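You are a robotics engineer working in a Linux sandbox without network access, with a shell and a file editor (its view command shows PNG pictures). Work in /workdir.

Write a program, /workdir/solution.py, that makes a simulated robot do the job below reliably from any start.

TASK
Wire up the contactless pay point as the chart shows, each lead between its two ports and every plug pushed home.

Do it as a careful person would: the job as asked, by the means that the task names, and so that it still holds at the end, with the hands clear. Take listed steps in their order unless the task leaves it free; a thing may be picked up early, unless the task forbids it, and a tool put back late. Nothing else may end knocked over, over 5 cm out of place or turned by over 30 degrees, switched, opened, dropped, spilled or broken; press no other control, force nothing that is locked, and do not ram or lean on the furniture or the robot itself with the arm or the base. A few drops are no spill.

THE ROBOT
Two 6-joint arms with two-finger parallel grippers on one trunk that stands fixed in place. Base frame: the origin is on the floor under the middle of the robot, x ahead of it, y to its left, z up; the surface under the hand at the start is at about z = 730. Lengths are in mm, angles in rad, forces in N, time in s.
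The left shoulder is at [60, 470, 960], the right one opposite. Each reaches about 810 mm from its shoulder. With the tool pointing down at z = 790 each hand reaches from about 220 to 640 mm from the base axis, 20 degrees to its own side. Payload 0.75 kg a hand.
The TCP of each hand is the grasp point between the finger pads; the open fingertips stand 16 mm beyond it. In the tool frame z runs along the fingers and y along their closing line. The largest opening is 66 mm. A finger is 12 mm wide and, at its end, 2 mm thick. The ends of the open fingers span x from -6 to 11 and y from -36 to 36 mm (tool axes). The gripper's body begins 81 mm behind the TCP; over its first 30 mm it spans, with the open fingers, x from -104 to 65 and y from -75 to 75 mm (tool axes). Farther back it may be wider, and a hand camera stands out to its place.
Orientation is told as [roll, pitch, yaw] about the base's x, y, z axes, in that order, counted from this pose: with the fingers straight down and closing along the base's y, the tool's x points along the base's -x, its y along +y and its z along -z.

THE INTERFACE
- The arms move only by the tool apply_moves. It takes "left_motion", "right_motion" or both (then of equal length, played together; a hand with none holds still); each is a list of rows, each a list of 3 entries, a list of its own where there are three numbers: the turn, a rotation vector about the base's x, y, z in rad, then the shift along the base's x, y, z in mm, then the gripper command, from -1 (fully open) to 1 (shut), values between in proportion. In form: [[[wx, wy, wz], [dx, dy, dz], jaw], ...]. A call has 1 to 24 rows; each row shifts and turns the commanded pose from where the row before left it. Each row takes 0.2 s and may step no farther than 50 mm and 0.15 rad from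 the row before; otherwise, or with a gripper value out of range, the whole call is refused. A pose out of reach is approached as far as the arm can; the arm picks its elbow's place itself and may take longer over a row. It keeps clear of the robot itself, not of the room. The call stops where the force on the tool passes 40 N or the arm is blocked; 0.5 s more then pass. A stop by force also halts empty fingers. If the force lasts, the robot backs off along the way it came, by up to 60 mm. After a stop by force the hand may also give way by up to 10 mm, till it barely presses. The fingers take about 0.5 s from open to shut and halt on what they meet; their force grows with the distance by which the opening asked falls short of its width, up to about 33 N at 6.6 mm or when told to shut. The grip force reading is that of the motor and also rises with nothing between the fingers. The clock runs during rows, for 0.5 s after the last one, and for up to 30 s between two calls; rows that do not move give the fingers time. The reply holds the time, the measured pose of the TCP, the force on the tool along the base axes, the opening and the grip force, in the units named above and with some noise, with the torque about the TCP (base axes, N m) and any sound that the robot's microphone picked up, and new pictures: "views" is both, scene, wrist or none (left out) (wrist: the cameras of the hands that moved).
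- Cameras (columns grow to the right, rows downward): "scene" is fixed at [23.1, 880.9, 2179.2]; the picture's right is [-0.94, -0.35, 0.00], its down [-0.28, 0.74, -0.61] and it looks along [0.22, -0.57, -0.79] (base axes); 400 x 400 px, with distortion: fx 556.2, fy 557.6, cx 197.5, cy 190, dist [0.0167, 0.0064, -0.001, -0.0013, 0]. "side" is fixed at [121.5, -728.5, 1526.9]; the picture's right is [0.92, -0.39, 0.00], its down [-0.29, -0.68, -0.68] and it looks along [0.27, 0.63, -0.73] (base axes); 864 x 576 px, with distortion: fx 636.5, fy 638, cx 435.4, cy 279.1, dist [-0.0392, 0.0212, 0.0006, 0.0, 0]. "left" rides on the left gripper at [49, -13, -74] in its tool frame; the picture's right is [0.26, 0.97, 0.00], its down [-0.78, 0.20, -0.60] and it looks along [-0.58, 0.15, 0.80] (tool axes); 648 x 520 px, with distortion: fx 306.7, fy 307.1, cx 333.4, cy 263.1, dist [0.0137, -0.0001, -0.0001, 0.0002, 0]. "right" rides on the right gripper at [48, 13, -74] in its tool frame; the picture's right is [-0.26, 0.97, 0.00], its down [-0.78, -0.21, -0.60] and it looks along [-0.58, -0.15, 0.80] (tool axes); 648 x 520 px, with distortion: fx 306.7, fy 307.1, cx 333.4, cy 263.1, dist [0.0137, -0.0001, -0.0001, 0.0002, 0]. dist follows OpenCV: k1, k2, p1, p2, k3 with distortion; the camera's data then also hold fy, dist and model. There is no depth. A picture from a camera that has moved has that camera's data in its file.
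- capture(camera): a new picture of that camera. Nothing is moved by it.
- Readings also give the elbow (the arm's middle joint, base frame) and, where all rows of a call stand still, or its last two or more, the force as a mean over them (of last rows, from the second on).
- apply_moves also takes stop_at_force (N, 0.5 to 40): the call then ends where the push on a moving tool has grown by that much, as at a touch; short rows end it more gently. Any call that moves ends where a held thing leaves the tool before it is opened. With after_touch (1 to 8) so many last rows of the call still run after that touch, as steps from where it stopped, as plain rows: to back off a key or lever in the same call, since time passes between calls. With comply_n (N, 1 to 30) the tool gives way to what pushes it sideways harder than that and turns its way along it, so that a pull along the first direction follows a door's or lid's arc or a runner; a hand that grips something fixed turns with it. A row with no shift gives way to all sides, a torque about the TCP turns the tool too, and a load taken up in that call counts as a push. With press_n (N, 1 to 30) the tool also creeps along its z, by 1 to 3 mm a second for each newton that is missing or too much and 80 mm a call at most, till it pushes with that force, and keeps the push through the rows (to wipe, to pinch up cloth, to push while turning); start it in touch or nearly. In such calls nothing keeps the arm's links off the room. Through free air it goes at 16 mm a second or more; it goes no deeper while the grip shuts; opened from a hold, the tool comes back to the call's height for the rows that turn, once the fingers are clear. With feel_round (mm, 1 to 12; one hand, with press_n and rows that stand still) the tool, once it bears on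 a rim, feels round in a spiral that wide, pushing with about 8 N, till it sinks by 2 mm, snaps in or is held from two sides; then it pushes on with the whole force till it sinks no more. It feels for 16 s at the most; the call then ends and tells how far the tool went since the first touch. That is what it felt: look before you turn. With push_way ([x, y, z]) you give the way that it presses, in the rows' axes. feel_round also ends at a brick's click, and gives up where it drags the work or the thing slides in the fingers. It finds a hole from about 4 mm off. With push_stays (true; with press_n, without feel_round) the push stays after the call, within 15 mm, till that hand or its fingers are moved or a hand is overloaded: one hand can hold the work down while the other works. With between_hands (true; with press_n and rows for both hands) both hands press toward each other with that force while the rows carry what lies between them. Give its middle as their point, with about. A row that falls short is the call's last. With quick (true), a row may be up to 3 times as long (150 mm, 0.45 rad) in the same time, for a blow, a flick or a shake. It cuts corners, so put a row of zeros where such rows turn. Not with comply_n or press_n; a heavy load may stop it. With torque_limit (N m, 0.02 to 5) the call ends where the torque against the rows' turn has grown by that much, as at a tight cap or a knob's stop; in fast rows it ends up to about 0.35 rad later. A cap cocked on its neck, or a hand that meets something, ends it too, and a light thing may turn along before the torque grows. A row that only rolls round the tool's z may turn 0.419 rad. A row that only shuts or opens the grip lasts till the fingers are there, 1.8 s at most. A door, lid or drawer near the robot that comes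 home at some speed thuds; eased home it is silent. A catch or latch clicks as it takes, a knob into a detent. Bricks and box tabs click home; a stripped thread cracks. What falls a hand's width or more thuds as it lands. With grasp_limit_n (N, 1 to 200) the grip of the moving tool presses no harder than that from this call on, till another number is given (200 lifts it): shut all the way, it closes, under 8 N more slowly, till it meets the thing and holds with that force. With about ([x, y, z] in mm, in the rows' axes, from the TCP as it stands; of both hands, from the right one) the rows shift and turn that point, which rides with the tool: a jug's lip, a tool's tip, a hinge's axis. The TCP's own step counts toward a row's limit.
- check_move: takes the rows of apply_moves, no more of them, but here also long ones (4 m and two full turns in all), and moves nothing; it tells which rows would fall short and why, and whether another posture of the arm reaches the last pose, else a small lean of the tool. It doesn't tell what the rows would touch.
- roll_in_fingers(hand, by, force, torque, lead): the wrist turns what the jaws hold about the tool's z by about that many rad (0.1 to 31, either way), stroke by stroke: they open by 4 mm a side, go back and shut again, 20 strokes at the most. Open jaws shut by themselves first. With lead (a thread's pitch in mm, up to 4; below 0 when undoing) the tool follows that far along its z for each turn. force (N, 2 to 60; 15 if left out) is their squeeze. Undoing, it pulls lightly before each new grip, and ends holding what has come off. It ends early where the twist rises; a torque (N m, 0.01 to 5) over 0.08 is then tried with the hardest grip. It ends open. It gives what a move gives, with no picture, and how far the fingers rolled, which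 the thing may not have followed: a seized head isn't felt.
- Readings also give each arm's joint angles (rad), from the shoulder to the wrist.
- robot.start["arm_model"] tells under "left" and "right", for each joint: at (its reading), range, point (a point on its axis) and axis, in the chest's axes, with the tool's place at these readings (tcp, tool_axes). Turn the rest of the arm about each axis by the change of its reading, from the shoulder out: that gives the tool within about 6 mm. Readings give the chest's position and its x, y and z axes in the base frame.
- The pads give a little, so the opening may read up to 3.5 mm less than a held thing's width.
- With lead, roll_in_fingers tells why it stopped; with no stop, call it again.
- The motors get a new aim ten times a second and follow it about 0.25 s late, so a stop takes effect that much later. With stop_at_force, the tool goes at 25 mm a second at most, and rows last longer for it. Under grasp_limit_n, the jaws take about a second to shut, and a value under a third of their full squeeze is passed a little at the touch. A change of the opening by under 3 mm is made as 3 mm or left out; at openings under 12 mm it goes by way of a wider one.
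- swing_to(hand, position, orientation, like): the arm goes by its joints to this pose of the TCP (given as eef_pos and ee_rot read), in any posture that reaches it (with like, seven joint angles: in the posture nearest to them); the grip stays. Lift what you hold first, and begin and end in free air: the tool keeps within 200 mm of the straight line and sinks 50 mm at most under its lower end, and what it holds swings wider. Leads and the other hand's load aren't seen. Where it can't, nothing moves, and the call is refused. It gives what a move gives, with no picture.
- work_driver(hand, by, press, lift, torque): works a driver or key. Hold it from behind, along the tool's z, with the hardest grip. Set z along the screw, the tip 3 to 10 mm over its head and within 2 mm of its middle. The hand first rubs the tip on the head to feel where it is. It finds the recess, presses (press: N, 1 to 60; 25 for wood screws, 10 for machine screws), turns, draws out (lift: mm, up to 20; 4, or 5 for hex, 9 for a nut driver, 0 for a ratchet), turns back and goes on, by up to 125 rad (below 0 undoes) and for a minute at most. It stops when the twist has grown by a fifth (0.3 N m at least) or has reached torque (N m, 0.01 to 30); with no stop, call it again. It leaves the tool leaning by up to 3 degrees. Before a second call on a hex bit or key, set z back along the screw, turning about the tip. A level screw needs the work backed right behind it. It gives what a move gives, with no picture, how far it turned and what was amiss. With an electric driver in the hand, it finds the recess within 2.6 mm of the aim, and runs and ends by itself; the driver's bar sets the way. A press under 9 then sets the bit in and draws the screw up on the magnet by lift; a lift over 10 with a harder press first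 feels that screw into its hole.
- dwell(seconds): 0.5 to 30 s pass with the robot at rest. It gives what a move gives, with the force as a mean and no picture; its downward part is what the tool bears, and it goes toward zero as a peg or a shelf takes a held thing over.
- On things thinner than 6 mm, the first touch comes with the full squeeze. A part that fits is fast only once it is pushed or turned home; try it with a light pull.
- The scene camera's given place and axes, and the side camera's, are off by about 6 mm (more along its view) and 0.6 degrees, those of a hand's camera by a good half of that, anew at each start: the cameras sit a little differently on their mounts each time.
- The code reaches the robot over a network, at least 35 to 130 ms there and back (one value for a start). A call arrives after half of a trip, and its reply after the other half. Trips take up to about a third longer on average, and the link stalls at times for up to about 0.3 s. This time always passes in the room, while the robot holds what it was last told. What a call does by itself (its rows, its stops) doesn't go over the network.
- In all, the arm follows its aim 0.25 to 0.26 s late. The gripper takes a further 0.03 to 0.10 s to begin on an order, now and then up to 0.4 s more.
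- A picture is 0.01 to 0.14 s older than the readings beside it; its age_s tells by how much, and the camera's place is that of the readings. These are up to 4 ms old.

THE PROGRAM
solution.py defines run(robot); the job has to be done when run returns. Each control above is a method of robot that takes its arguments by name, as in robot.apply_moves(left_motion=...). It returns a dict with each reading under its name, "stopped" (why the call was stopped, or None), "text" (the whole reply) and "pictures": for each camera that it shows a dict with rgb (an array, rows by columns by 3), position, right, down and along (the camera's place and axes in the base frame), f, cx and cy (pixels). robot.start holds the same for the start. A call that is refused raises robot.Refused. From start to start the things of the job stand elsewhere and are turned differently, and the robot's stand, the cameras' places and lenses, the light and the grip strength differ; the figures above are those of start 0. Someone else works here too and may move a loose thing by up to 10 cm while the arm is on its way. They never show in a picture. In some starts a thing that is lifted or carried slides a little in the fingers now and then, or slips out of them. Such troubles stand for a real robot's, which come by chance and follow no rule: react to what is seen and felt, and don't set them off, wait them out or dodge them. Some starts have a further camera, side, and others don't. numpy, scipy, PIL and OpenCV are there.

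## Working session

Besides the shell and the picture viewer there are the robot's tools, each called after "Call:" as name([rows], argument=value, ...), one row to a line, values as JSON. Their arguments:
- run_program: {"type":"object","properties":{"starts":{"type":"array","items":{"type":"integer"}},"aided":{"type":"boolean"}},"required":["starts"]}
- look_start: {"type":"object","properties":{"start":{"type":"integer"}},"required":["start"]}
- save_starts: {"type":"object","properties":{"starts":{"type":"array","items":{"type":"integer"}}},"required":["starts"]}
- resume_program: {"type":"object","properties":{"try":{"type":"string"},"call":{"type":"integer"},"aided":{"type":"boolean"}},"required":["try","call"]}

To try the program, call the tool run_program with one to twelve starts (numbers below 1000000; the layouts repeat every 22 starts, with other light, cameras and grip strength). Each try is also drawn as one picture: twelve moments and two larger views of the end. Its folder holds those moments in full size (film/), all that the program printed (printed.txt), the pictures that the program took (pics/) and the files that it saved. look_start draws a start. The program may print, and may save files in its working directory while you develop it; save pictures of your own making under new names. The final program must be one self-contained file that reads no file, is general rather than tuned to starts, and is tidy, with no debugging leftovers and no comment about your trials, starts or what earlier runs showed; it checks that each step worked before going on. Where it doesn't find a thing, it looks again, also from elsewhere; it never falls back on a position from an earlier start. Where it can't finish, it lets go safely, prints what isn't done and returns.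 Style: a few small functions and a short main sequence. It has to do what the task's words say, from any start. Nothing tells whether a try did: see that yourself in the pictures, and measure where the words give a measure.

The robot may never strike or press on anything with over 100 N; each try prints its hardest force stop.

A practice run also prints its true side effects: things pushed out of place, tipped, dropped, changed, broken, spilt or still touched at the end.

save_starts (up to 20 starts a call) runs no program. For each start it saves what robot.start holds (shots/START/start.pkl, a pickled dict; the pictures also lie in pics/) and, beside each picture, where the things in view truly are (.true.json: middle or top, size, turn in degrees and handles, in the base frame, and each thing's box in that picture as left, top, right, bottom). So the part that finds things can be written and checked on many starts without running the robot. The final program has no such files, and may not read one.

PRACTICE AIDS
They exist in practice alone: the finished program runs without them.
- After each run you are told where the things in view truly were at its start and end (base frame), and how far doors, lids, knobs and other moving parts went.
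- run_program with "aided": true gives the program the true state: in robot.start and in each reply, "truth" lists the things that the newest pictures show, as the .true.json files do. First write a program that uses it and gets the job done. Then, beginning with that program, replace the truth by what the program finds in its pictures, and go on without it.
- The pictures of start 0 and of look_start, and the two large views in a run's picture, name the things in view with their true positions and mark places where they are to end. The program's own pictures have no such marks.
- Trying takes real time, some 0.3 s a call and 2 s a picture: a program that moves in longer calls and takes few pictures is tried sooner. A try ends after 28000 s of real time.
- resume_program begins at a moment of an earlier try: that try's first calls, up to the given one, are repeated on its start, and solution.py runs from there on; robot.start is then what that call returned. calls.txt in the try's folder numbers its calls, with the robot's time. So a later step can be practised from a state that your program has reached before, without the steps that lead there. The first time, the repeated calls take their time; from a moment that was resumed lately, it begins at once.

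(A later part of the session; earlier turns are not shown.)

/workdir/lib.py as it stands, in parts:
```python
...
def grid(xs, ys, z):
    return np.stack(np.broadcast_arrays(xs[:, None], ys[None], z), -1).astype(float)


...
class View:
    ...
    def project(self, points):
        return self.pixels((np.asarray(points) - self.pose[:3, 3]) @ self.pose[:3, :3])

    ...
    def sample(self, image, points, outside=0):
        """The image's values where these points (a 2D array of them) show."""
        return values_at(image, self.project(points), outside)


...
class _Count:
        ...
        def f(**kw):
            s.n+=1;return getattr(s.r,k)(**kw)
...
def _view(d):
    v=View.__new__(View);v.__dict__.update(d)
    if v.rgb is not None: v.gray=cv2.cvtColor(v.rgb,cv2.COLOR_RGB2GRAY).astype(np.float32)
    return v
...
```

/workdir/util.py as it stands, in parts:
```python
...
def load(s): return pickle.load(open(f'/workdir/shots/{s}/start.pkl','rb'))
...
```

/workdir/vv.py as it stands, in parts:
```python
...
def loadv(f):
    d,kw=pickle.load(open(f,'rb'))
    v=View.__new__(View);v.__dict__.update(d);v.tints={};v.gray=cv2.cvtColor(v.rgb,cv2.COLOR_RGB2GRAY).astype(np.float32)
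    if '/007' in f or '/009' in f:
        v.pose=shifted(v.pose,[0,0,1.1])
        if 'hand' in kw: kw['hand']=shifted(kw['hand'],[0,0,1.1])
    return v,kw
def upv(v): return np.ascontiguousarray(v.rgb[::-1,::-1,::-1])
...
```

```bash
cd /workdir; python summ.py 020 b
```

```text
## 020_start52 482.3 -5.4 728.5] END 523.60 64.59 
p0@40 -131,249,21,l,0.26:001 |q1.00 up-0.5 LOST S0.00/-2.6 S0.00/-4.2 -126,246,21,l,0.26:006 |q0.99 up-0.8 >home F19[7.0 1.1 -0.9] S0.98/0.3
p1@97 -52,-243,-2,r,0.26:013 |q0.91 up-1.2 >home F27[10.3 -0.7 -0.7] S0.80/-0.7
p2@136 -176,145,39,l,0.33:020 |q0.82 up0.8 >home F23[8.0 1.3 -0.1] S1.00/-0.8
p3@174 -89,141,21,l,0.4:027 -82,139,-37,l,0.33:028 |q0.99 up-0.7 >home F19[9.1 1.2 -0.7] S0.97/-0.2
p4@214 -110,50,38,l,0.54:035 -104,53,-17,l,0.54:036 |q0.98 up-0.5 >home F23[8.7 1.1 0.0] S0.81/-0.7
p5@255 -125,-143,-19,r,0.33:043 |q0.81 up-0.9 >home F23[14.2 -1.5 -1.0] S1.00/0.0
p6@296 -86,-32,-19,r,0.54:050 -85,-35,5,r,0.54:051 |q0.88 up-0.4 >home F23[14.3 -1.3 -0.6] S0.94/0.7
p7@337 -48,-126,-3,r,0.4:058 |q0.93 up-1.4 >home F28[11.3 -1.5 -1.0] S1.00/0.1
check S1.00/-0.0 S0.84/-1.1 S0.97/-0.9 S0.96/-0.5 S0.88/-0.4 S0.98/-0.5 S1.00/-0.1 S1.00/0.2
## 020_start53 541.5 -54.4 727.7] END 502.10 61.69 
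p0@40 -122,355,3,l,0.26:001 |q1.00 up-1.0 >home F23[7.6 0.6 -1.2] S0.98/0.1
p1@77 -130,-316,-22,r,0.26:008 |q0.96 up-0.3 >home F23[10.0 -0.4 -0.7] S0.64/-0.6
p2@115 -110,139,32,l,0.33:015 |q1.00 up0.6 >home F28[8.9 0.1 0.1] S1.00/-0.5
p3@157 -116,239,2,l,0.66:022 |q0.71 up-0.8 >home F23[10.5 0.5 -1.0]STOP S1.00/1.0
p4@193 -50,40,34,r,0.66:029 -46,42,-5,r,0.66:030 |q0.91 up-0.2 >home F23[8.6 -0.4 -0.5] S0.63/-0.3
p5@233 -87,-129,3,r,0.33:037 |q0.80 up-0.9 >home F23[13.9 -0.4 -1.4] S0.96/-0.2
p6@270 -77,-32,5,r,0.54:044 |q0.88 up0.3 >home F23[12.7 -0.4 -1.0] S1.00/1.7
p7@307 -86,-209,-21,r,0.4:051 |q0.96 up0.2 >home F24[10.6 -1.1 -1.0] S0.98/0.3
check S1.00/0.1 S0.73/-0.5 S1.00/-0.9 S0.95/0.5 S0.70/0.2 S0.98/-0.2 S0.77/-0.1 S0.93/0.0
## 020_start55 0 543.9 -48.8 732.9] END 536.70 63.67 
p0@40 -203,324,25,l,0.33:001 |q0.99 up-0.5 !covered 0.03 >miss F12[0.1 -1.3 -2.2] >home F19[6.7 0.8 -0.3] S1.00/-0.5
p1@91 -97,-359,-6,r,0.2:010 |q0.94 up-0.2 >home F27[10.4 0.2 -0.7] S0.95/-0.7
p2@130 -113,145,2,l,0.4:017 |q1.00 up0.5 >home F19[8.7 0.1 0.4] S1.00/-0.3
p3@169 -151,220,25,l,0.66:024 -141,214,-24,l,0.66:025 |q0.93 up-0.6 >home F27[9.6 -0.1 0.3] S0.95/-0.1
p4@209 -109,29,2,r,0.66:032 -106,30,-18,r,0.66:033 |q1.00 up-0.6 >home F24[8.5 1.3 1.1] S0.90/-0.2
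p5@252 -92,-123,-3,r,0.33:040 |q0.87 up-0.1 >home F27[12.8 0.6 0.0] S0.99/-0.4
p6@292 -87,-7,-1,r,0.54:047 |q0.87 up0.5 >home F23[13.2 0.8 0.0] S1.00/-0.1
p7@330 -84,-244,-7,r,0.4:054 |q0.99 up0.4 >home F19[10.3 0.3 -0.3] S1.00/0.2
check S1.00/-0.8 S0.97/-0.6 S1.00/-0.6 S1.00/0.6 S0.87/-0.4 S0.97/-0.2 S1.00/0.2 S0.98/-0.1
## 020_start57 544.9 45.7 727.6] END 607.40 61.77 
p0@40 -160,372,10,l,0.47:001 |q0.90 up-0.6 >home F27[8.0 0.2 -1.3] S1.00/0.0
p1@79 -65,-268,8,r,0.33:008 |q0.93 up-0.3 >home F27[11.2 -0.2 -1.5] S0.88/-0.2
p2@119 -112,196,30,l,0.33:015 |q0.94 up0.1 >home F23[8.6 -0.2 -0.0] S0.96/-0.3
p3@159 -140,258,10,l,0.4:022 |q0.67 up-1.9 !slid 0.72 0.81 >home F19[10.3 -0.2 -0.9] S0.97/0.3
p4@195 -53,99,25,l,0.54:029 |q0.93 up-2.8 >home F23[9.2 -1.0 0.0] S0.85/-0.2
p5@232 -54,-83,9,r,0.47:036 |q0.78 up-0.5 >home F27[14.0 -0.0 -1.2] S0.97/-0.8
p6@271 -70,25,18,l,0.66:043 |q0.92 up-0.1 >home F24[14.3 -0.5 -0.4] S0.98/0.8
p7@310 -83,-154,9,r,0.66:050 |q0.84 up-0.2 >home F23[10.4 -0.9 -0.1]STOP S0.98/-0.1
check S1.00/-2.2 S0.79/-0.1 S0.99/0.1 S0.98/-0.9 S0.85/0.8 S1.00/-0.6 S1.00/0.5 S1.00/-0.4 reseat |q0.94 up0.9 >home F27[7.1 -0.1 -0.8]
check S0.97/-0.2 S0.83/-0.4 S0.97/-0.2 S0.98/-1.1 S0.85/0.2 S0.98/-0.6 S0.98/0.4 S1.00/-0.1
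## 020_start58 .0 542.1 -105.6 731.5]   v039 hover 
p0@40 -160,330,30,l,0.33:001 |q0.97 up-1.1 >home F23[7.3 0.2 -1.6] S0.98/-0.3
p1@77 -144,-323,-19,r,0.2:008 |q0.78 up-0.8 >home F24[10.5 -0.5 -1.1] S0.57/-0.7
p2@115 -115,160,-25,l,0.54:015 |q0.70 up0.0 >home F27[9.9 -1.1 -0.7] S1.00/-0.8
p3@154 -100,231,30,l,0.33,relay:022 -59,218,3,l,0.33,relay:023 |q0.99 up-4.1 put down [-138.0 104.0 5.0] -138,104,0,r,0.66:027 !unseen -121,116,-32,l,0.4,relay:028 |q0.41 up0.2 !slid 0.15 0.71 put down [-162.0 112.0 5.0] -162,112,0,r,0.66:032 !unseen -151,114,-19,r,0.6:033 |q0.28 up-0.2 !slid 0.38 0.85 put down [-114.0 88.0 5.0] -114,88,0,r,0.66:039
## 020_start59 0 545.2 46.2 730.0] END 644.10 63.95 
p0@40 -79,360,-31,l,0.26:001 |q0.99 up-0.8 >home F23[7.2 -0.0 -0.8] S0.98/-0.1
p1@77 -157,-277,26,r,0.2:008 |q1.00 up-0.2 >home F31[10.9 0.5 -0.7] S0.81/-0.3
p2@117 -98,202,22,l,0.33:015 |q0.97 up0.1 >home F23[9.0 -0.2 -0.3] S1.00/-0.4
p3@155 -140,261,-32,l,0.26:022 |q1.00 up-0.7 >home F19[9.6 -0.8 -0.7] S0.98/0.0
p4@191 -54,95,23,l,0.54:029 |q1.00 up-2.0 >home F24[8.8 -1.1 -0.3] S0.84/-0.3
p5@229 -89,-102,-3,r,0.4:036 |q0.92 up-0.8 >home F27[14.0 0.3 -0.4] S0.98/-0.2
p6@272 -82,13,-3,l,0.66:043 -80,11,21,l,0.66:044 |q0.92 up-0.3 >home F24[11.7 -1.0 0.0] S0.97/-0.6
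p7@315 -209,-173,26,r,0.66:051 -207,-171,51,r,0.26,relay:052 |q0.97 up0.1 put down [-106.0 -144.0 5.9] -106,-144,0,r,0.66:056 |q0.98 up0.0 >home F28[10.9 0.3 0.7] S0.90/1.1
check S1.00/-1.5 S0.76/-0.3 S1.00/-0.1 S0.97/-1.6 S0.82/0.9 S1.00/-0.2 S1.00/-0.3 S0.98/0.8 reseat |q0.97 up0.7 >home F23[6.6 0.2 -0.3]
check S1.00/-0.3 S0.77/0.0 S1.00/-0.2 S0.97/-1.4 S0.88/-0.2 S0.98/-0.6 S1.00/-0.2 S0.98/0.5
## 020_start60 0 541.4 51.9 732.0] END 569.70 64.20 
p0@40 -156,372,-2,l,0.13:001 |q0.81 up-0.4 >home F23[6.0 0.6 -0.2] S1.00/0.1
p1@77 -138,-301,-30,r,0.33:008 |q0.89 up-0.2 >miss F12[1.8 0.2 -1.3] >home F27[8.6 0.5 0.8] S0.95/-0.7
p2@131 -123,43,19,l,0.33:017 |q0.99 up0.8 >home F27[8.7 1.3 -0.1] S1.00/-0.6
p3@170 -160,256,-2,l,0.54:024 |q0.93 up-1.0 >home F27[10.3 1.0 -0.9] S1.00/0.3
p4@209 -76,-62,15,r,0.47,relay:031 -74,-59,-32,l,0.54:032 |q0.97 up0.1 >home F27[9.0 0.6 -0.1] S0.81/0.0
p5@253 -76,-131,-5,r,0.4:039 |q0.99 up-0.7 >home F23[13.7 0.3 -0.2] S0.98/-0.1
p6@291 -69,-16,-1,l,0.66:046 -43,-7,-26,l,0.66:047 |q0.97 up0.5 !short 15.56 >home F27[13.1 -0.2 -0.6]STOP S0.98/0.5
p7@334 -97,-192,-27,r,0.66:054 -91,-191,4,r,0.66:055 |q0.62 up-0.4 >home F27[10.9 -0.7 0.0]STOP S0.98/0.2
check S0.95/-0.5 S0.96/-0.6 S0.98/-0.0 S1.00/0.5 S0.82/-0.4 S1.00/-0.2 S1.00/-0.1 S1.00/-0.0
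## 020_start61 492.1 -4.6 726.5] END 527.20 64.33 
p0@40 -159,337,26,l,0.33:001 |q1.00 up-0.6 >home F31[7.2 1.0 -0.6] S1.00/0.2
p1@79 -118,-355,4,r,0.13:008 |q0.96 up-0.9 >home F27[10.9 -0.2 -1.2] S0.83/-0.2
p2@118 -125,52,19,l,0.33:015 |q0.74 up-0.1 >home F23[9.0 0.6 -0.6] S1.00/-0.6
p3@157 -108,232,26,l,0.4:022 |q0.98 up-0.5 >miss F12[0.5 -2.6 -1.0] >home F27[9.1 0.1 0.3]STOP S1.00/0.5
p4@210 -89,-60,21,r,0.66:031 -84,-47,-38,l,0.6:032 |q0.87 up-0.6 >home F23[10.0 -0.0 -1.2] S0.86/-1.1
p5@253 -50,-122,11,r,0.33:039 |q1.00 up0.5 >home F23[13.4 -0.3 -0.9] S0.98/0.1
p6@291 -71,-8,11,r,0.54:046 |q0.81 up-0.9 >home F24[14.1 -0.4 -1.2] S1.00/0.1
p7@328 -127,-238,4,r,0.33:053 |q0.98 up-0.6 >home F23[10.6 -0.3 -1.2] S1.00/0.0
check S0.98/-0.3 S0.82/-0.6 S1.00/-0.4 S1.00/0.5 S0.89/-0.9 S1.00/-0.3 S0.97/0.0 S1.00/-0.1
## 020_start62 497.2 -4.4 728.7] END 967.50 96.26 
p0@40 -69,386,-23,l,0.2:001 |q0.79 up-0.6 >home F19[7.0 0.1 -1.0] S1.00/0.0
p1@76 -73,-287,19,r,0.26:008 |q0.80 up-1.0 OP18.60 -71,-283,19,r,0.26:011 -70,-283,20,r,0.26:013 -30,-265,21,r,0.26:014 -30,-266,19,r,0.26:016 -51,-228,39,r,0.26:017 -42,-232,37,r,0.26:019 -28,-264,18,r,0.26:020 -28,-264,17,r,0.26:022 |q0.28 up-1.4 >miss F16[2.6 -0.3 -0.3] >miss F12[0.7 0.7 -0.5] >home F23[8.9 0.4 0.5] S0.46/-1.1
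p2@218 -76,175,-23,l,0.33:033 |q0.59 up0.5 >home F31[9.2 -0.9 0.4] S0.97/-0.1
p3@260 -117,280,-24,l,0.6:040 -116,277,-7,l,0.33:041 |q0.63 up-10.1 OP0.00 -113,285,-4,l,0.33:044 -106,271,2,l,0.4:046 -66,278,2,l,0.4:047 -67,275,1,l,0.4:049 -70,321,24,l,0.47:050 -70,315,26,l,0.47:052 -54,284,12,l,0.47:053 |q0.96 up-2.1 >home F27[10.0 -1.0 -0.6] S0.96/0.3
p4@362 -123,69,-23,l,0.6:060 |q0.65 up-0.2 >home F19[9.5 -1.3 0.3] S0.87/-0.0
p5@398 -80,-111,16,r,0.33:067 |q0.95 up-0.3 >home F23[12.8 0.2 -1.0] S0.94/-1.0
p6@436 -110,1,16,r,0.54:074 |q0.87 up-0.5 >home F23[13.6 1.0 -1.7] S0.97/0.2
p7@475 -111,-176,19,r,0.33:081 |q0.87 up-1.4 >home F27[10.8 -0.2 -0.6]STOP S0.92/-0.1
check S0.97/-1.0 S0.40/-0.6 S0.37/-0.9 S1.00/0.0 S1.00/0.3 S0.86/0.3 S0.97/-0.7 S0.90/0.3 S0.95/0.1 reseat |q0.86 up0.3 !slid 0.48 0.61 >miss F12[1.8 -1.1 -0.1] >home F19[7.1 0.5 -0.2]
p1@585 -73,-286,19,r,0.26:104 !unseen -15,-310,2,r,0.33:105 !unseen -11,-309,3,r,0.33:106 -34,-308,-5,r,0.33:107 !unseen -15,-310,2,r,0.33:108 !unseen -12,-310,1,r,0.33:109 !unseen -15,-309,4,r,0.33:110 !unseen
check S0.91/0.7 S0.49/-0.6 S1.00/0.3 S0.98/0.7 S0.89/-0.3 S0.98/-0.8 S0.92/0.5 S0.98/0.1
## 020_start63  537.2 49.0 731.5] END 593.60 60.03 
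p0@40 -156,355,35,l,0.33:001 |q0.99 up-0.2 >home F19[6.3 1.2 -1.0] S1.00/-0.2
p1@76 -71,-323,15,r,0.26:008 |q0.97 up0.2 >home F28[10.1 0.1 -0.5] S0.94/-0.7
p2@115 -132,77,-11,l,0.33:015 |q0.96 up0.7 >home F19[9.0 1.1 -0.4] S1.00/-0.1
p3@152 -89,260,35,l,0.4:022 |q0.99 up-1.0 >home F27[10.0 1.3 -0.9] S1.00/0.7
p4@194 -177,-44,-14,l,0.54:029 -168,-39,-57,l,0.47:030 |q0.76 up0.4 >home F27[9.3 0.4 0.1] S0.85/-0.0
p5@234 -87,-81,17,r,0.4:037 |q0.91 up0.6 !slid 0.84 0.97 >home F23[13.1 -0.3 -0.6] S1.00/-0.8
p6@272 -134,28,15,l,0.66:044 -131,26,41,l,0.66:045 |q0.87 up-0.5 >miss F12[0.9 -1.2 0.1] >miss F12[0.9 -2.2 0.2] >miss F12[1.0 4.4 -1.8] >miss F12[0.6 -2.7 -2.2] >home F23[14.0 1.0 -0.2] S0.93/0.8
p7@374 -102,-211,15,r,0.66:060 |q0.82 up0.3 >miss F12[1.7 1.3 -0.6] >home F23[8.8 0.3 0.4] S0.85/-0.1
check S1.00/-0.1 S0.91/-1.0 S1.00/-0.1 S0.94/0.3 S0.85/-0.2 S0.95/-0.6 S1.00/0.1 S0.96/0.0
```

```bash
cd /workdir; cat runs/020_start58/printed.txt | tail -20; tail -5 runs/020_start58/calls.txt | cut -c1-300; tail -8 runs/020_start58/dev.txt; for s in 57 59 62; do echo $s; grep "^seated green\|^seated red bat" runs/020_start$s/dev.txt; done; grep "^seated grey till" runs/020_start60/dev.txt
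```

```text
244 344.7 s apply_moves
245 346.6 s apply_moves
246 347.8 s apply_moves
247 349.2 s apply_moves
248 349.3 s capture
watch 0.41 0.50 [-0.0 -0.2 0.2 0.0 0.0 -0.0] [-0.1 16.4 -0.5 2.1 0.1 5.7] 3
  v037 watched
watch 0.38 0.85 [0.0 -0.1 -0.5 0.0 0.4 -0.1] [-0.1 21.5 -0.2 2.5 -0.0 4.2] 4
!slid 0.38 0.85
  v038 watched
put down [-114.0 88.0 5.0]
===== green till hub (-114, 88, 0) ('right', 0.66) 
  v039 hover
57
seated green reader dock 1.00 1.00 1.00 [-0.5 0.4 -0.1 0.0 0.5 0.2]
seated red battery pack 0.88 0.91 0.88 [1.4 -0.0 -0.1 -0.2 -0.0 0.2]
seated green till hub 0.97 1.00 0.97 [0.7 0.8 -0.0 0.3 0.2 -0.2]
seated green reader dock 0.37 1.00 1.00 [-0.2 1.4 7.1 -2.2 -2.2 1.5]
seated red battery pack 0.79 0.94 0.79 [1.4 -0.3 0.7 -0.1 0.2 0.2]
seated green till hub 0.98 1.00 0.98 [0.1 0.1 3.3 -0.9 -1.2 -0.2]
seated green reader dock 0.97 0.98 0.97 [-0.5 0.3 0.0 -0.2 0.4 0.1]
seated red battery pack 0.83 0.88 0.83 [1.5 -0.3 0.2 -0.4 0.1 0.2]
seated green till hub 0.98 1.00 0.98 [0.2 0.1 1.8 -1.1 -0.6 -0.2]
59
seated green reader dock 0.98 0.98 0.98 [-0.2 0.3 -0.2 -0.1 0.2 0.1]
seated red battery pack 0.81 0.81 0.81 [1.3 -0.3 0.4 -0.3 0.2 0.2]
seated green till hub 0.98 1.00 0.98 [0.5 0.1 -0.0 0.0 0.0 -0.1]
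seated green reader dock 0.38 1.00 1.00 [0.9 1.5 8.2 -1.5 -2.7 1.1]
seated red battery pack 0.76 0.85 0.76 [1.7 -0.5 -0.0 -0.3 0.4 0.2]
seated green till hub 0.97 1.00 0.97 [0.1 -0.5 3.7 -1.6 -1.5 -0.1]
seated green reader dock 1.00 1.00 1.00 [-0.1 0.1 -0.0 -0.3 0.2 0.1]
seated red battery pack 0.77 0.76 0.77 [1.4 -0.4 -0.0 0.0 0.3 0.2]
seated green till hub 0.97 0.98 0.97 [0.1 -0.4 3.1 -1.4 -1.4 -0.1]
62
seated green reader dock 1.00 1.00 1.00 [-0.6 0.3 -0.5 0.0 0.4 0.2]
seated red battery pack 0.46 0.52 0.46 [0.7 -0.4 0.1 -1.1 -0.3 0.2]
seated green till hub 0.96 0.95 0.96 [0.9 0.8 0.1 0.3 0.0 -0.3]
seated green reader dock 0.25 0.97 0.97 [-0.3 -1.9 13.3 -1.0 -4.4 -0.4]
seated red battery pack 0.40 0.55 0.40 [0.3 -0.4 -0.2 -0.6 -0.2 0.1]
seated red battery pack 0.37 0.53 0.37 [0.2 0.0 -0.2 -0.9 0.1 0.1]
seated green till hub 1.00 1.00 1.00 [1.0 0.8 0.3 0.3 0.2 -0.3]
seated green reader dock 0.91 0.96 0.91 [-0.8 0.3 -0.6 0.7 0.5 0.3]
seated red battery pack 0.49 0.51 0.49 [0.8 -0.3 0.7 -0.6 -0.1 0.2]
seated green till hub 0.98 1.00 0.98 [0.9 0.8 0.1 0.7 0.3 -0.3]
seated grey till hub 0.81 0.80 0.81 [0.7 0.2 -0.1 0.0 0.2 -0.1]
seated grey till hub 0.82 0.83 0.82 [-0.1 0.4 2.5 -0.4 -1.6 -0.2]
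```

```bash
cd /workdir; ls -la --time-style=full-iso runs/020_start58 | tail -4;  ls -la --time-style=full-iso runs/020_start58/{dev,printed,calls}.txt; ls -la --time-style=full-iso runs/020_start*/dev.txt | cut -c24-; free -m; df -h /workdir | tail -1; cat /sys/fs/cgroup/memory.max /sys/fs/cgroup/memory.peak /sys/fs/cgroup/memory.events 2>/dev/null; cat /sys/fs/cgroup/memory/memory.{limit_in_bytes,max_usage_in_bytes,oom_control} 2>/dev/null; dmesg 2>/dev/null | tail -5; nproc; du -sh runs
```

```text
-rw-r--r--  1 agent agent 1012621 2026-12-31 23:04:51.330338142 +0000 v036_watch.pkl
-rw-r--r--  1 agent agent 1012621 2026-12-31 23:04:59.710655459 +0000 v037_watch.pkl
-rw-r--r--  1 agent agent 1012661 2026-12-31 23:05:04.224544956 +0000 v038_watch.pkl
-rw-r--r--  1 agent agent 1012722 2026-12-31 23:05:37.589155103 +0000 v039_hover.pkl
-rw-r--r-- 1 agent agent 5511 1970-01-01 00:00:00.000000000 +0000 runs/020_start58/calls.txt
-rw-r--r-- 1 agent agent 5866 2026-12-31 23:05:37.582916558 +0000 runs/020_start58/dev.txt
-rw-r--r-- 1 agent agent    0 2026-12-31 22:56:38.858890804 +0000 runs/020_start58/printed.txt
t 12830 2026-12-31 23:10:50.346931510 +0000 runs/020_start52/dev.txt
t 12634 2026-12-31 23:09:50.734928660 +0000 runs/020_start53/dev.txt
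t 13199 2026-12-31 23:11:13.626932623 +0000 runs/020_start55/dev.txt
t 14571 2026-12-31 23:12:42.890936890 +0000 runs/020_start57/dev.txt
t  5866 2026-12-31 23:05:37.582916558 +0000 runs/020_start58/dev.txt
t 14851 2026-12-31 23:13:20.986938712 +0000 runs/020_start59/dev.txt
t 13988 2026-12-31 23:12:33.142936424 +0000 runs/020_start60/dev.txt
t 13579 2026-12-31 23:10:49.826931485 +0000 runs/020_start61/dev.txt
t 18908 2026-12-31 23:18:32.486953603 +0000 runs/020_start62/dev.txt
t 16580 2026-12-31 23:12:22.590935920 +0000 runs/020_start63/dev.txt
               total        used        free      shared  buff/cache   available
Mem:            3984         323        2969          13         922        3661
Swap:              0           0           0
/dev/vda        252G  7.0G   75G   9% /
9223372036854771712
4001185792
oom_kill_disable 0
under_oom 0
oom_kill 0
2
5.3G	runs
```

View /workdir/tmp/m1.png

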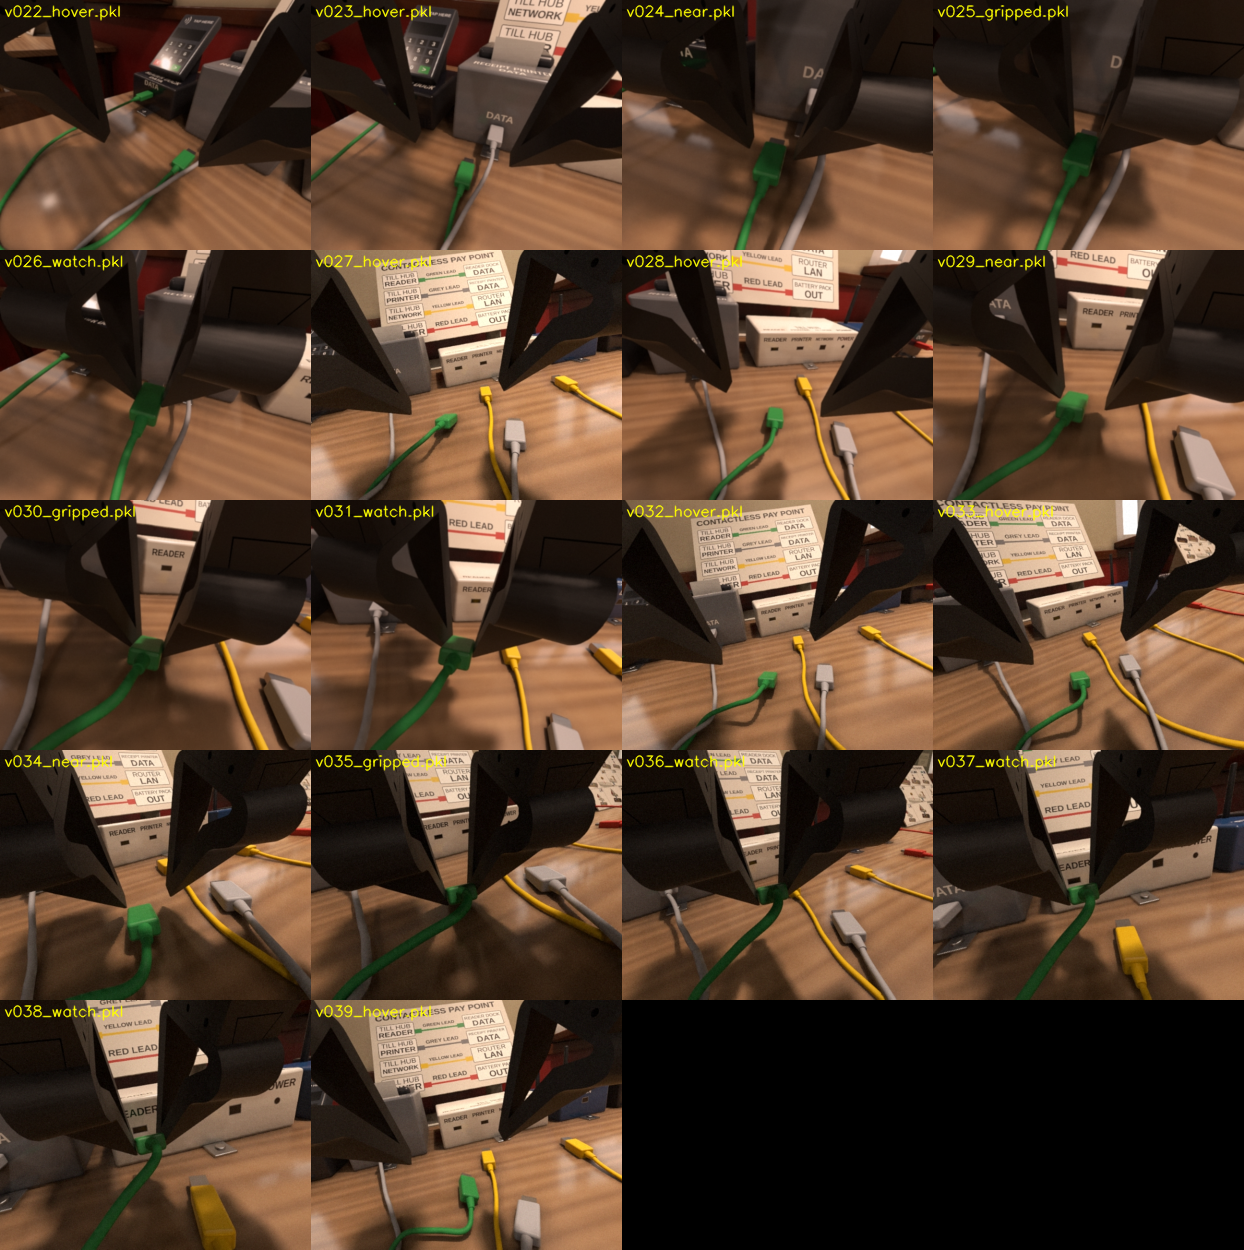

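```bash
cd /workdir; python vv.py 020_start62 4 0.48 'v00[89]*' 'v01[0-4]*' 'v02[2-5]*'  'v04[0-7]*' 'v105*'; grep -A42 "port 1 call 76" runs/020_start62/dev.txt | cut -c1-120 | grep -v "hover"
```

```text
##### port 1 call 76
===== red battery pack (-73, -287, 19) ('right', 0.26) 
down [0.2 -0.1 -0.1 -0.2 2.1 0.9] [-6.6 -1.8 20.3]
grip red barrel 0.80 -0.78 -0.99 18.60 11.80
  v010 gripped
===== red battery pack (-71, -283, 19) ('right', 0.26) 
===== red battery pack (-70, -283, 20) ('right', 0.26) 
===== red battery pack (-30, -265, 21) ('right', 0.26) 
===== red battery pack (-30, -266, 19) ('right', 0.26) 
===== red battery pack (-51, -228, 39) ('right', 0.26) 
===== red battery pack (-42, -232, 37) ('right', 0.26) 
===== red battery pack (-28, -264, 18) ('right', 0.26) 
===== red battery pack (-28, -264, 17) ('right', 0.26) 
down [-0.1 -0.1 0.3 0.9 0.3 1.6] [-6.9 -4.0 8.2]
grip red barrel 0.28 -1.02 -1.39 10.80 11.80
  v024 gripped
watch 0.55 0.57 [-0.2 0.4 0.2 0.3 -0.6 0.2] [-0.6 0.8 0.1 0.1 -0.6 0.5] 0
  v025 watched
watch 0.20 0.20 [-0.1 -0.4 -0.2 -0.2 -0.0 0.1] [-0.2 -0.7 -0.1 -0.2 -0.0 0.1] 5
  v026 watched
watch 0.17 0.19 [-0.4 -0.8 -0.2 -0.1 0.0 0.2] [-0.3 -1.1 -0.1 -0.2 0.1 0.4] 2
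  v027 watched
    -16 [-15.5 0.7 -0.1] [-0.0 -0.1 0.1] [-6.0 -2.8 1.4] 1  
    -12 [-11.9 -0.0 0.3] [-0.0 -0.2 0.1] [-6.0 -2.2 1.8] 1  
    -9 [-8.9 -0.4 -0.5] [-0.0 -0.2 0.1] [-6.3 -2.8 1.8] 1  
    -6 [-5.9 0.4 0.1] [-0.1 -0.2 0.2] [-6.1 -2.7 1.5] 1  
    -3.50 [-3.4 0.0 0.3] [-0.1 -0.2 0.2] [-6.1 -2.7 1.7] 1  
    -1.20 [-1.4 -0.4 0.2] [-0.1 -0.2 0.2] [-6.5 -2.9 1.5] 1  
    2.20 [1.4 0.2 -0.1] [-0.1 -0.1 0.2] [-7.2 -2.8 2.2] 2  
    F4 [2.3 -0.7 0.1] [0.3 -0.0 -0.4] [-8.0 -1.8 2.1] 5  
    F8 [2.4 -0.5 -0.0] [0.1 0.1 0.1] [-14.3 -2.9 1.6] 13  
    F12 [2.4 -0.4 -0.2] [0.1 0.1 0.4] [-16.4 -2.1 0.2] 19  
    F16 [2.6 -0.3 -0.3] [0.2 0.2 0.5] [-18.7 -0.8 -0.6] 25  
    relax [2.5 -0.8 -0.3] [0.4 0.3 0.3] [1.5 1.4 -2.8] 4  
```

View /workdir/tmp/m1.png

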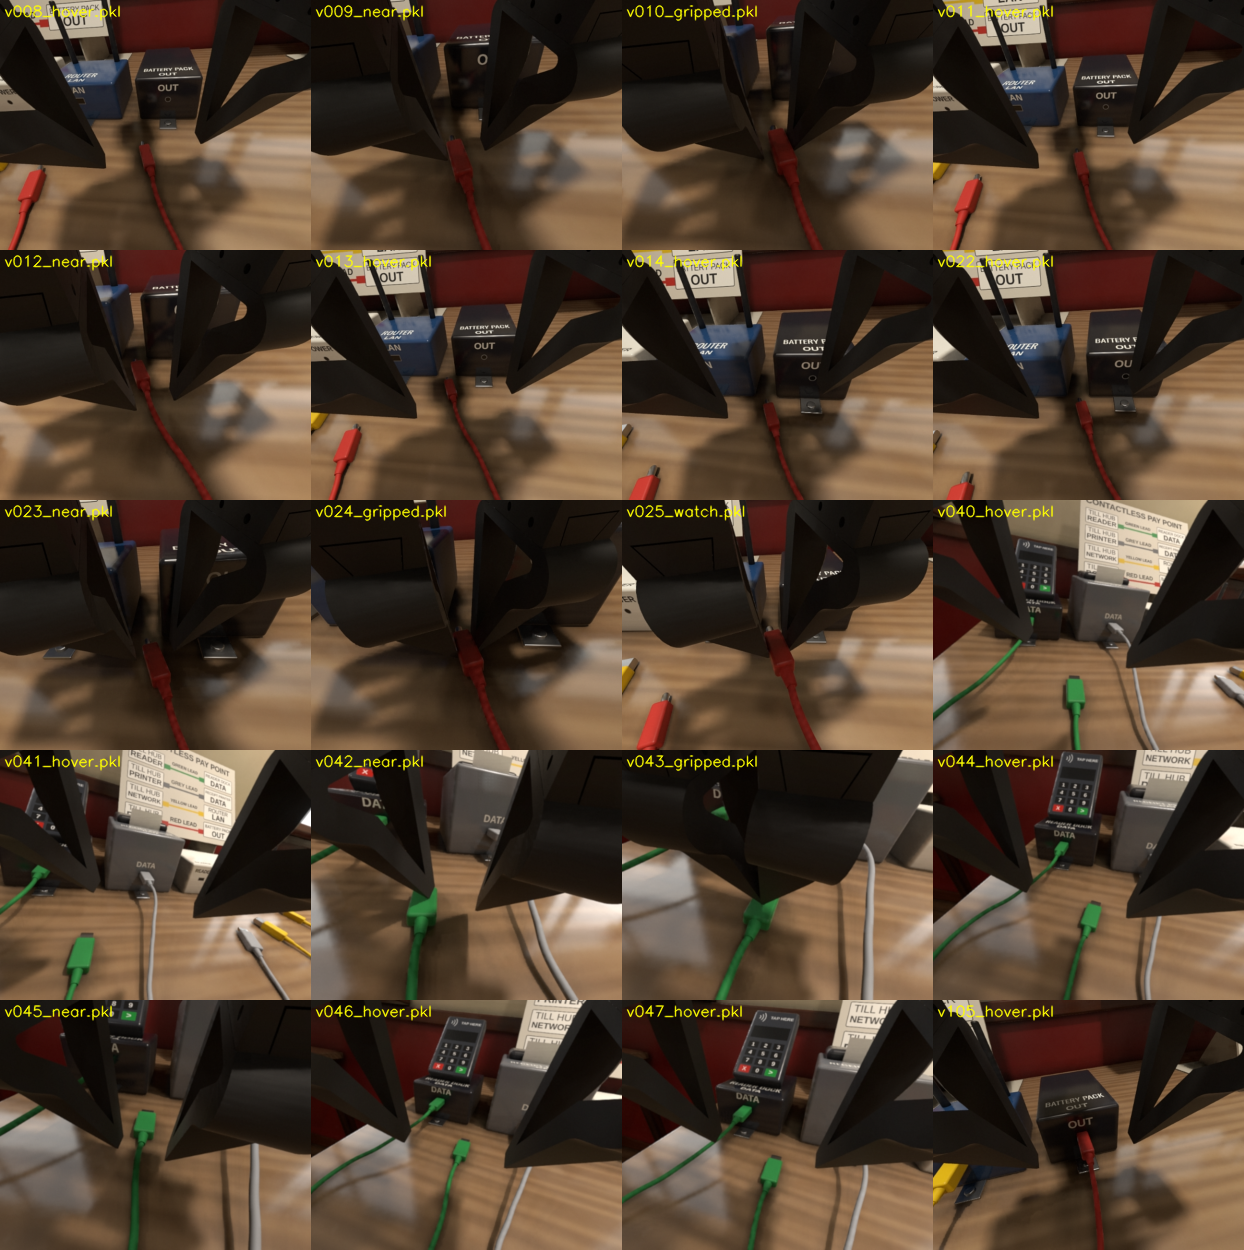

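```bash
cd /workdir; python - <<'E'
from vv import *
fs=[glob.glob(f'runs/020_start{s}/v0{n}_*')[0] for s,ns in ((57,(28,29,31,32,33,35,42,43)),(60,(46,47,49,50,51,53,65,66))) for n in ns]
montage([upv(loadv(f)[0]) for f in fs],4,sc=.48,labels=[f[14:] for f in fs])
E
```

```text
(no output)
```

View /workdir/tmp/m1.png

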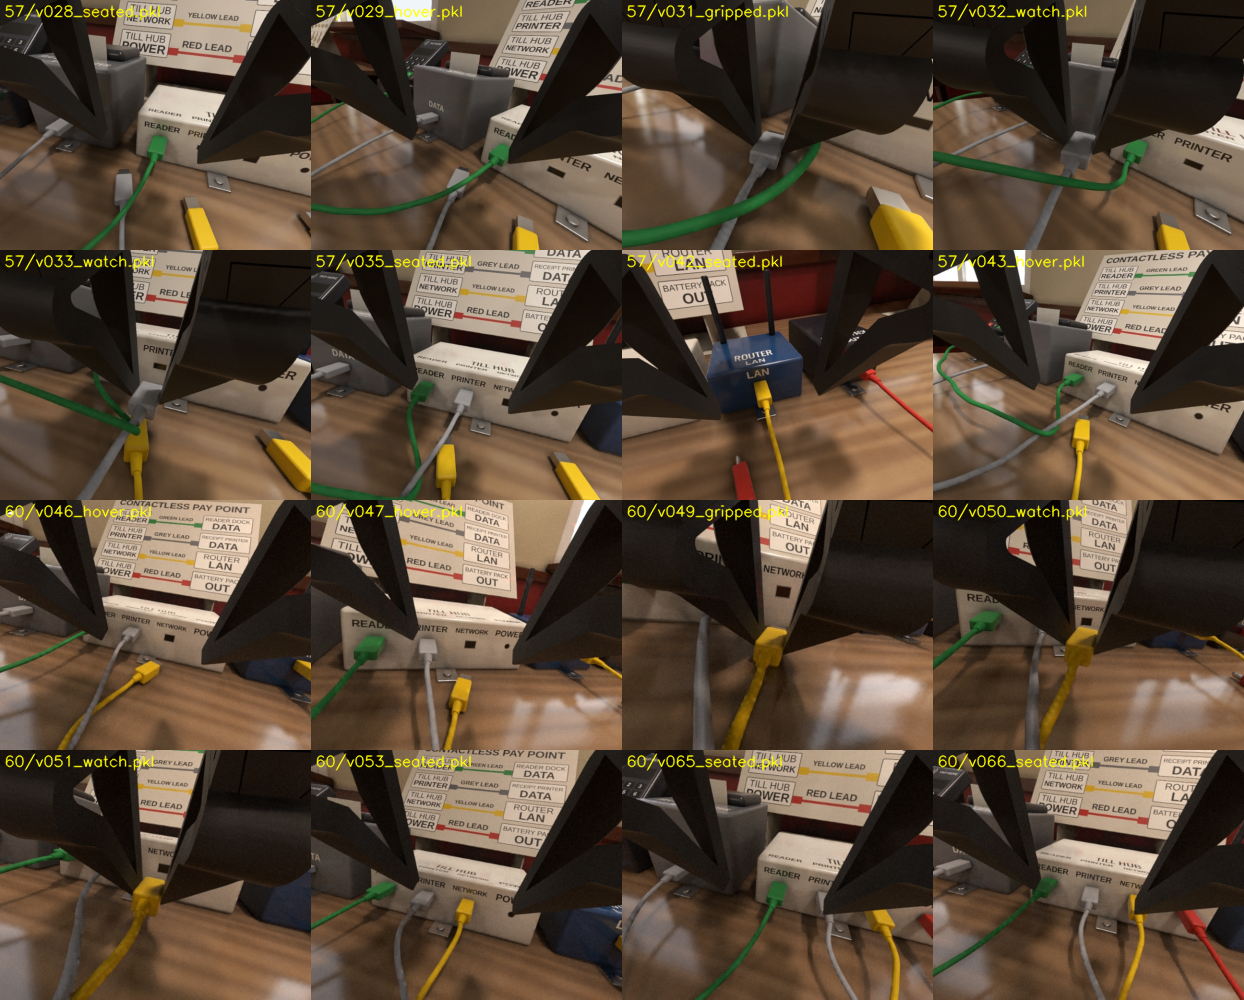

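```bash
cd /workdir; cat > t41.py <<'E'
from vv import *
ims=[];lab=[]
for d,(xc,yc) in (('015_start12',(-220,-40)),('020_start60',(-230,-40)),('020_start61',(-230,-60)),('020_start63',(-250,-30)),('019_start50',(-250,80)),('020_start52',(-220,60)),('015_start4',(-240,130)),('015_start4',(-240,-120)),('020_start58',(-230,130)),('020_start52',(-190,-130)),('020_start53',(-200,-90)),('019_start54',(-200,-80))):
    st=pickle.load(open(glob.glob('runs/'+d+'/state0_*.pkl')[0],'rb'));vs=[lib._view(x) for x in st['ov']]
    def sc(v):
        p=v.project([xc,yc,0]);return -abs(p[0]-333)/3-max(0,70-p[1])*3
    v=max(vs,key=sc)
    im=v.sample(v.rgb,grid(np.arange(xc+170,xc-70,-.75),np.arange(yc+110,yc-110,-.72),3))
    ims.append(im[:,:,::-1]);lab.append(d)
montage(ims,4,labels=lab)
E
python t41.py
```

```text
(no output)
```

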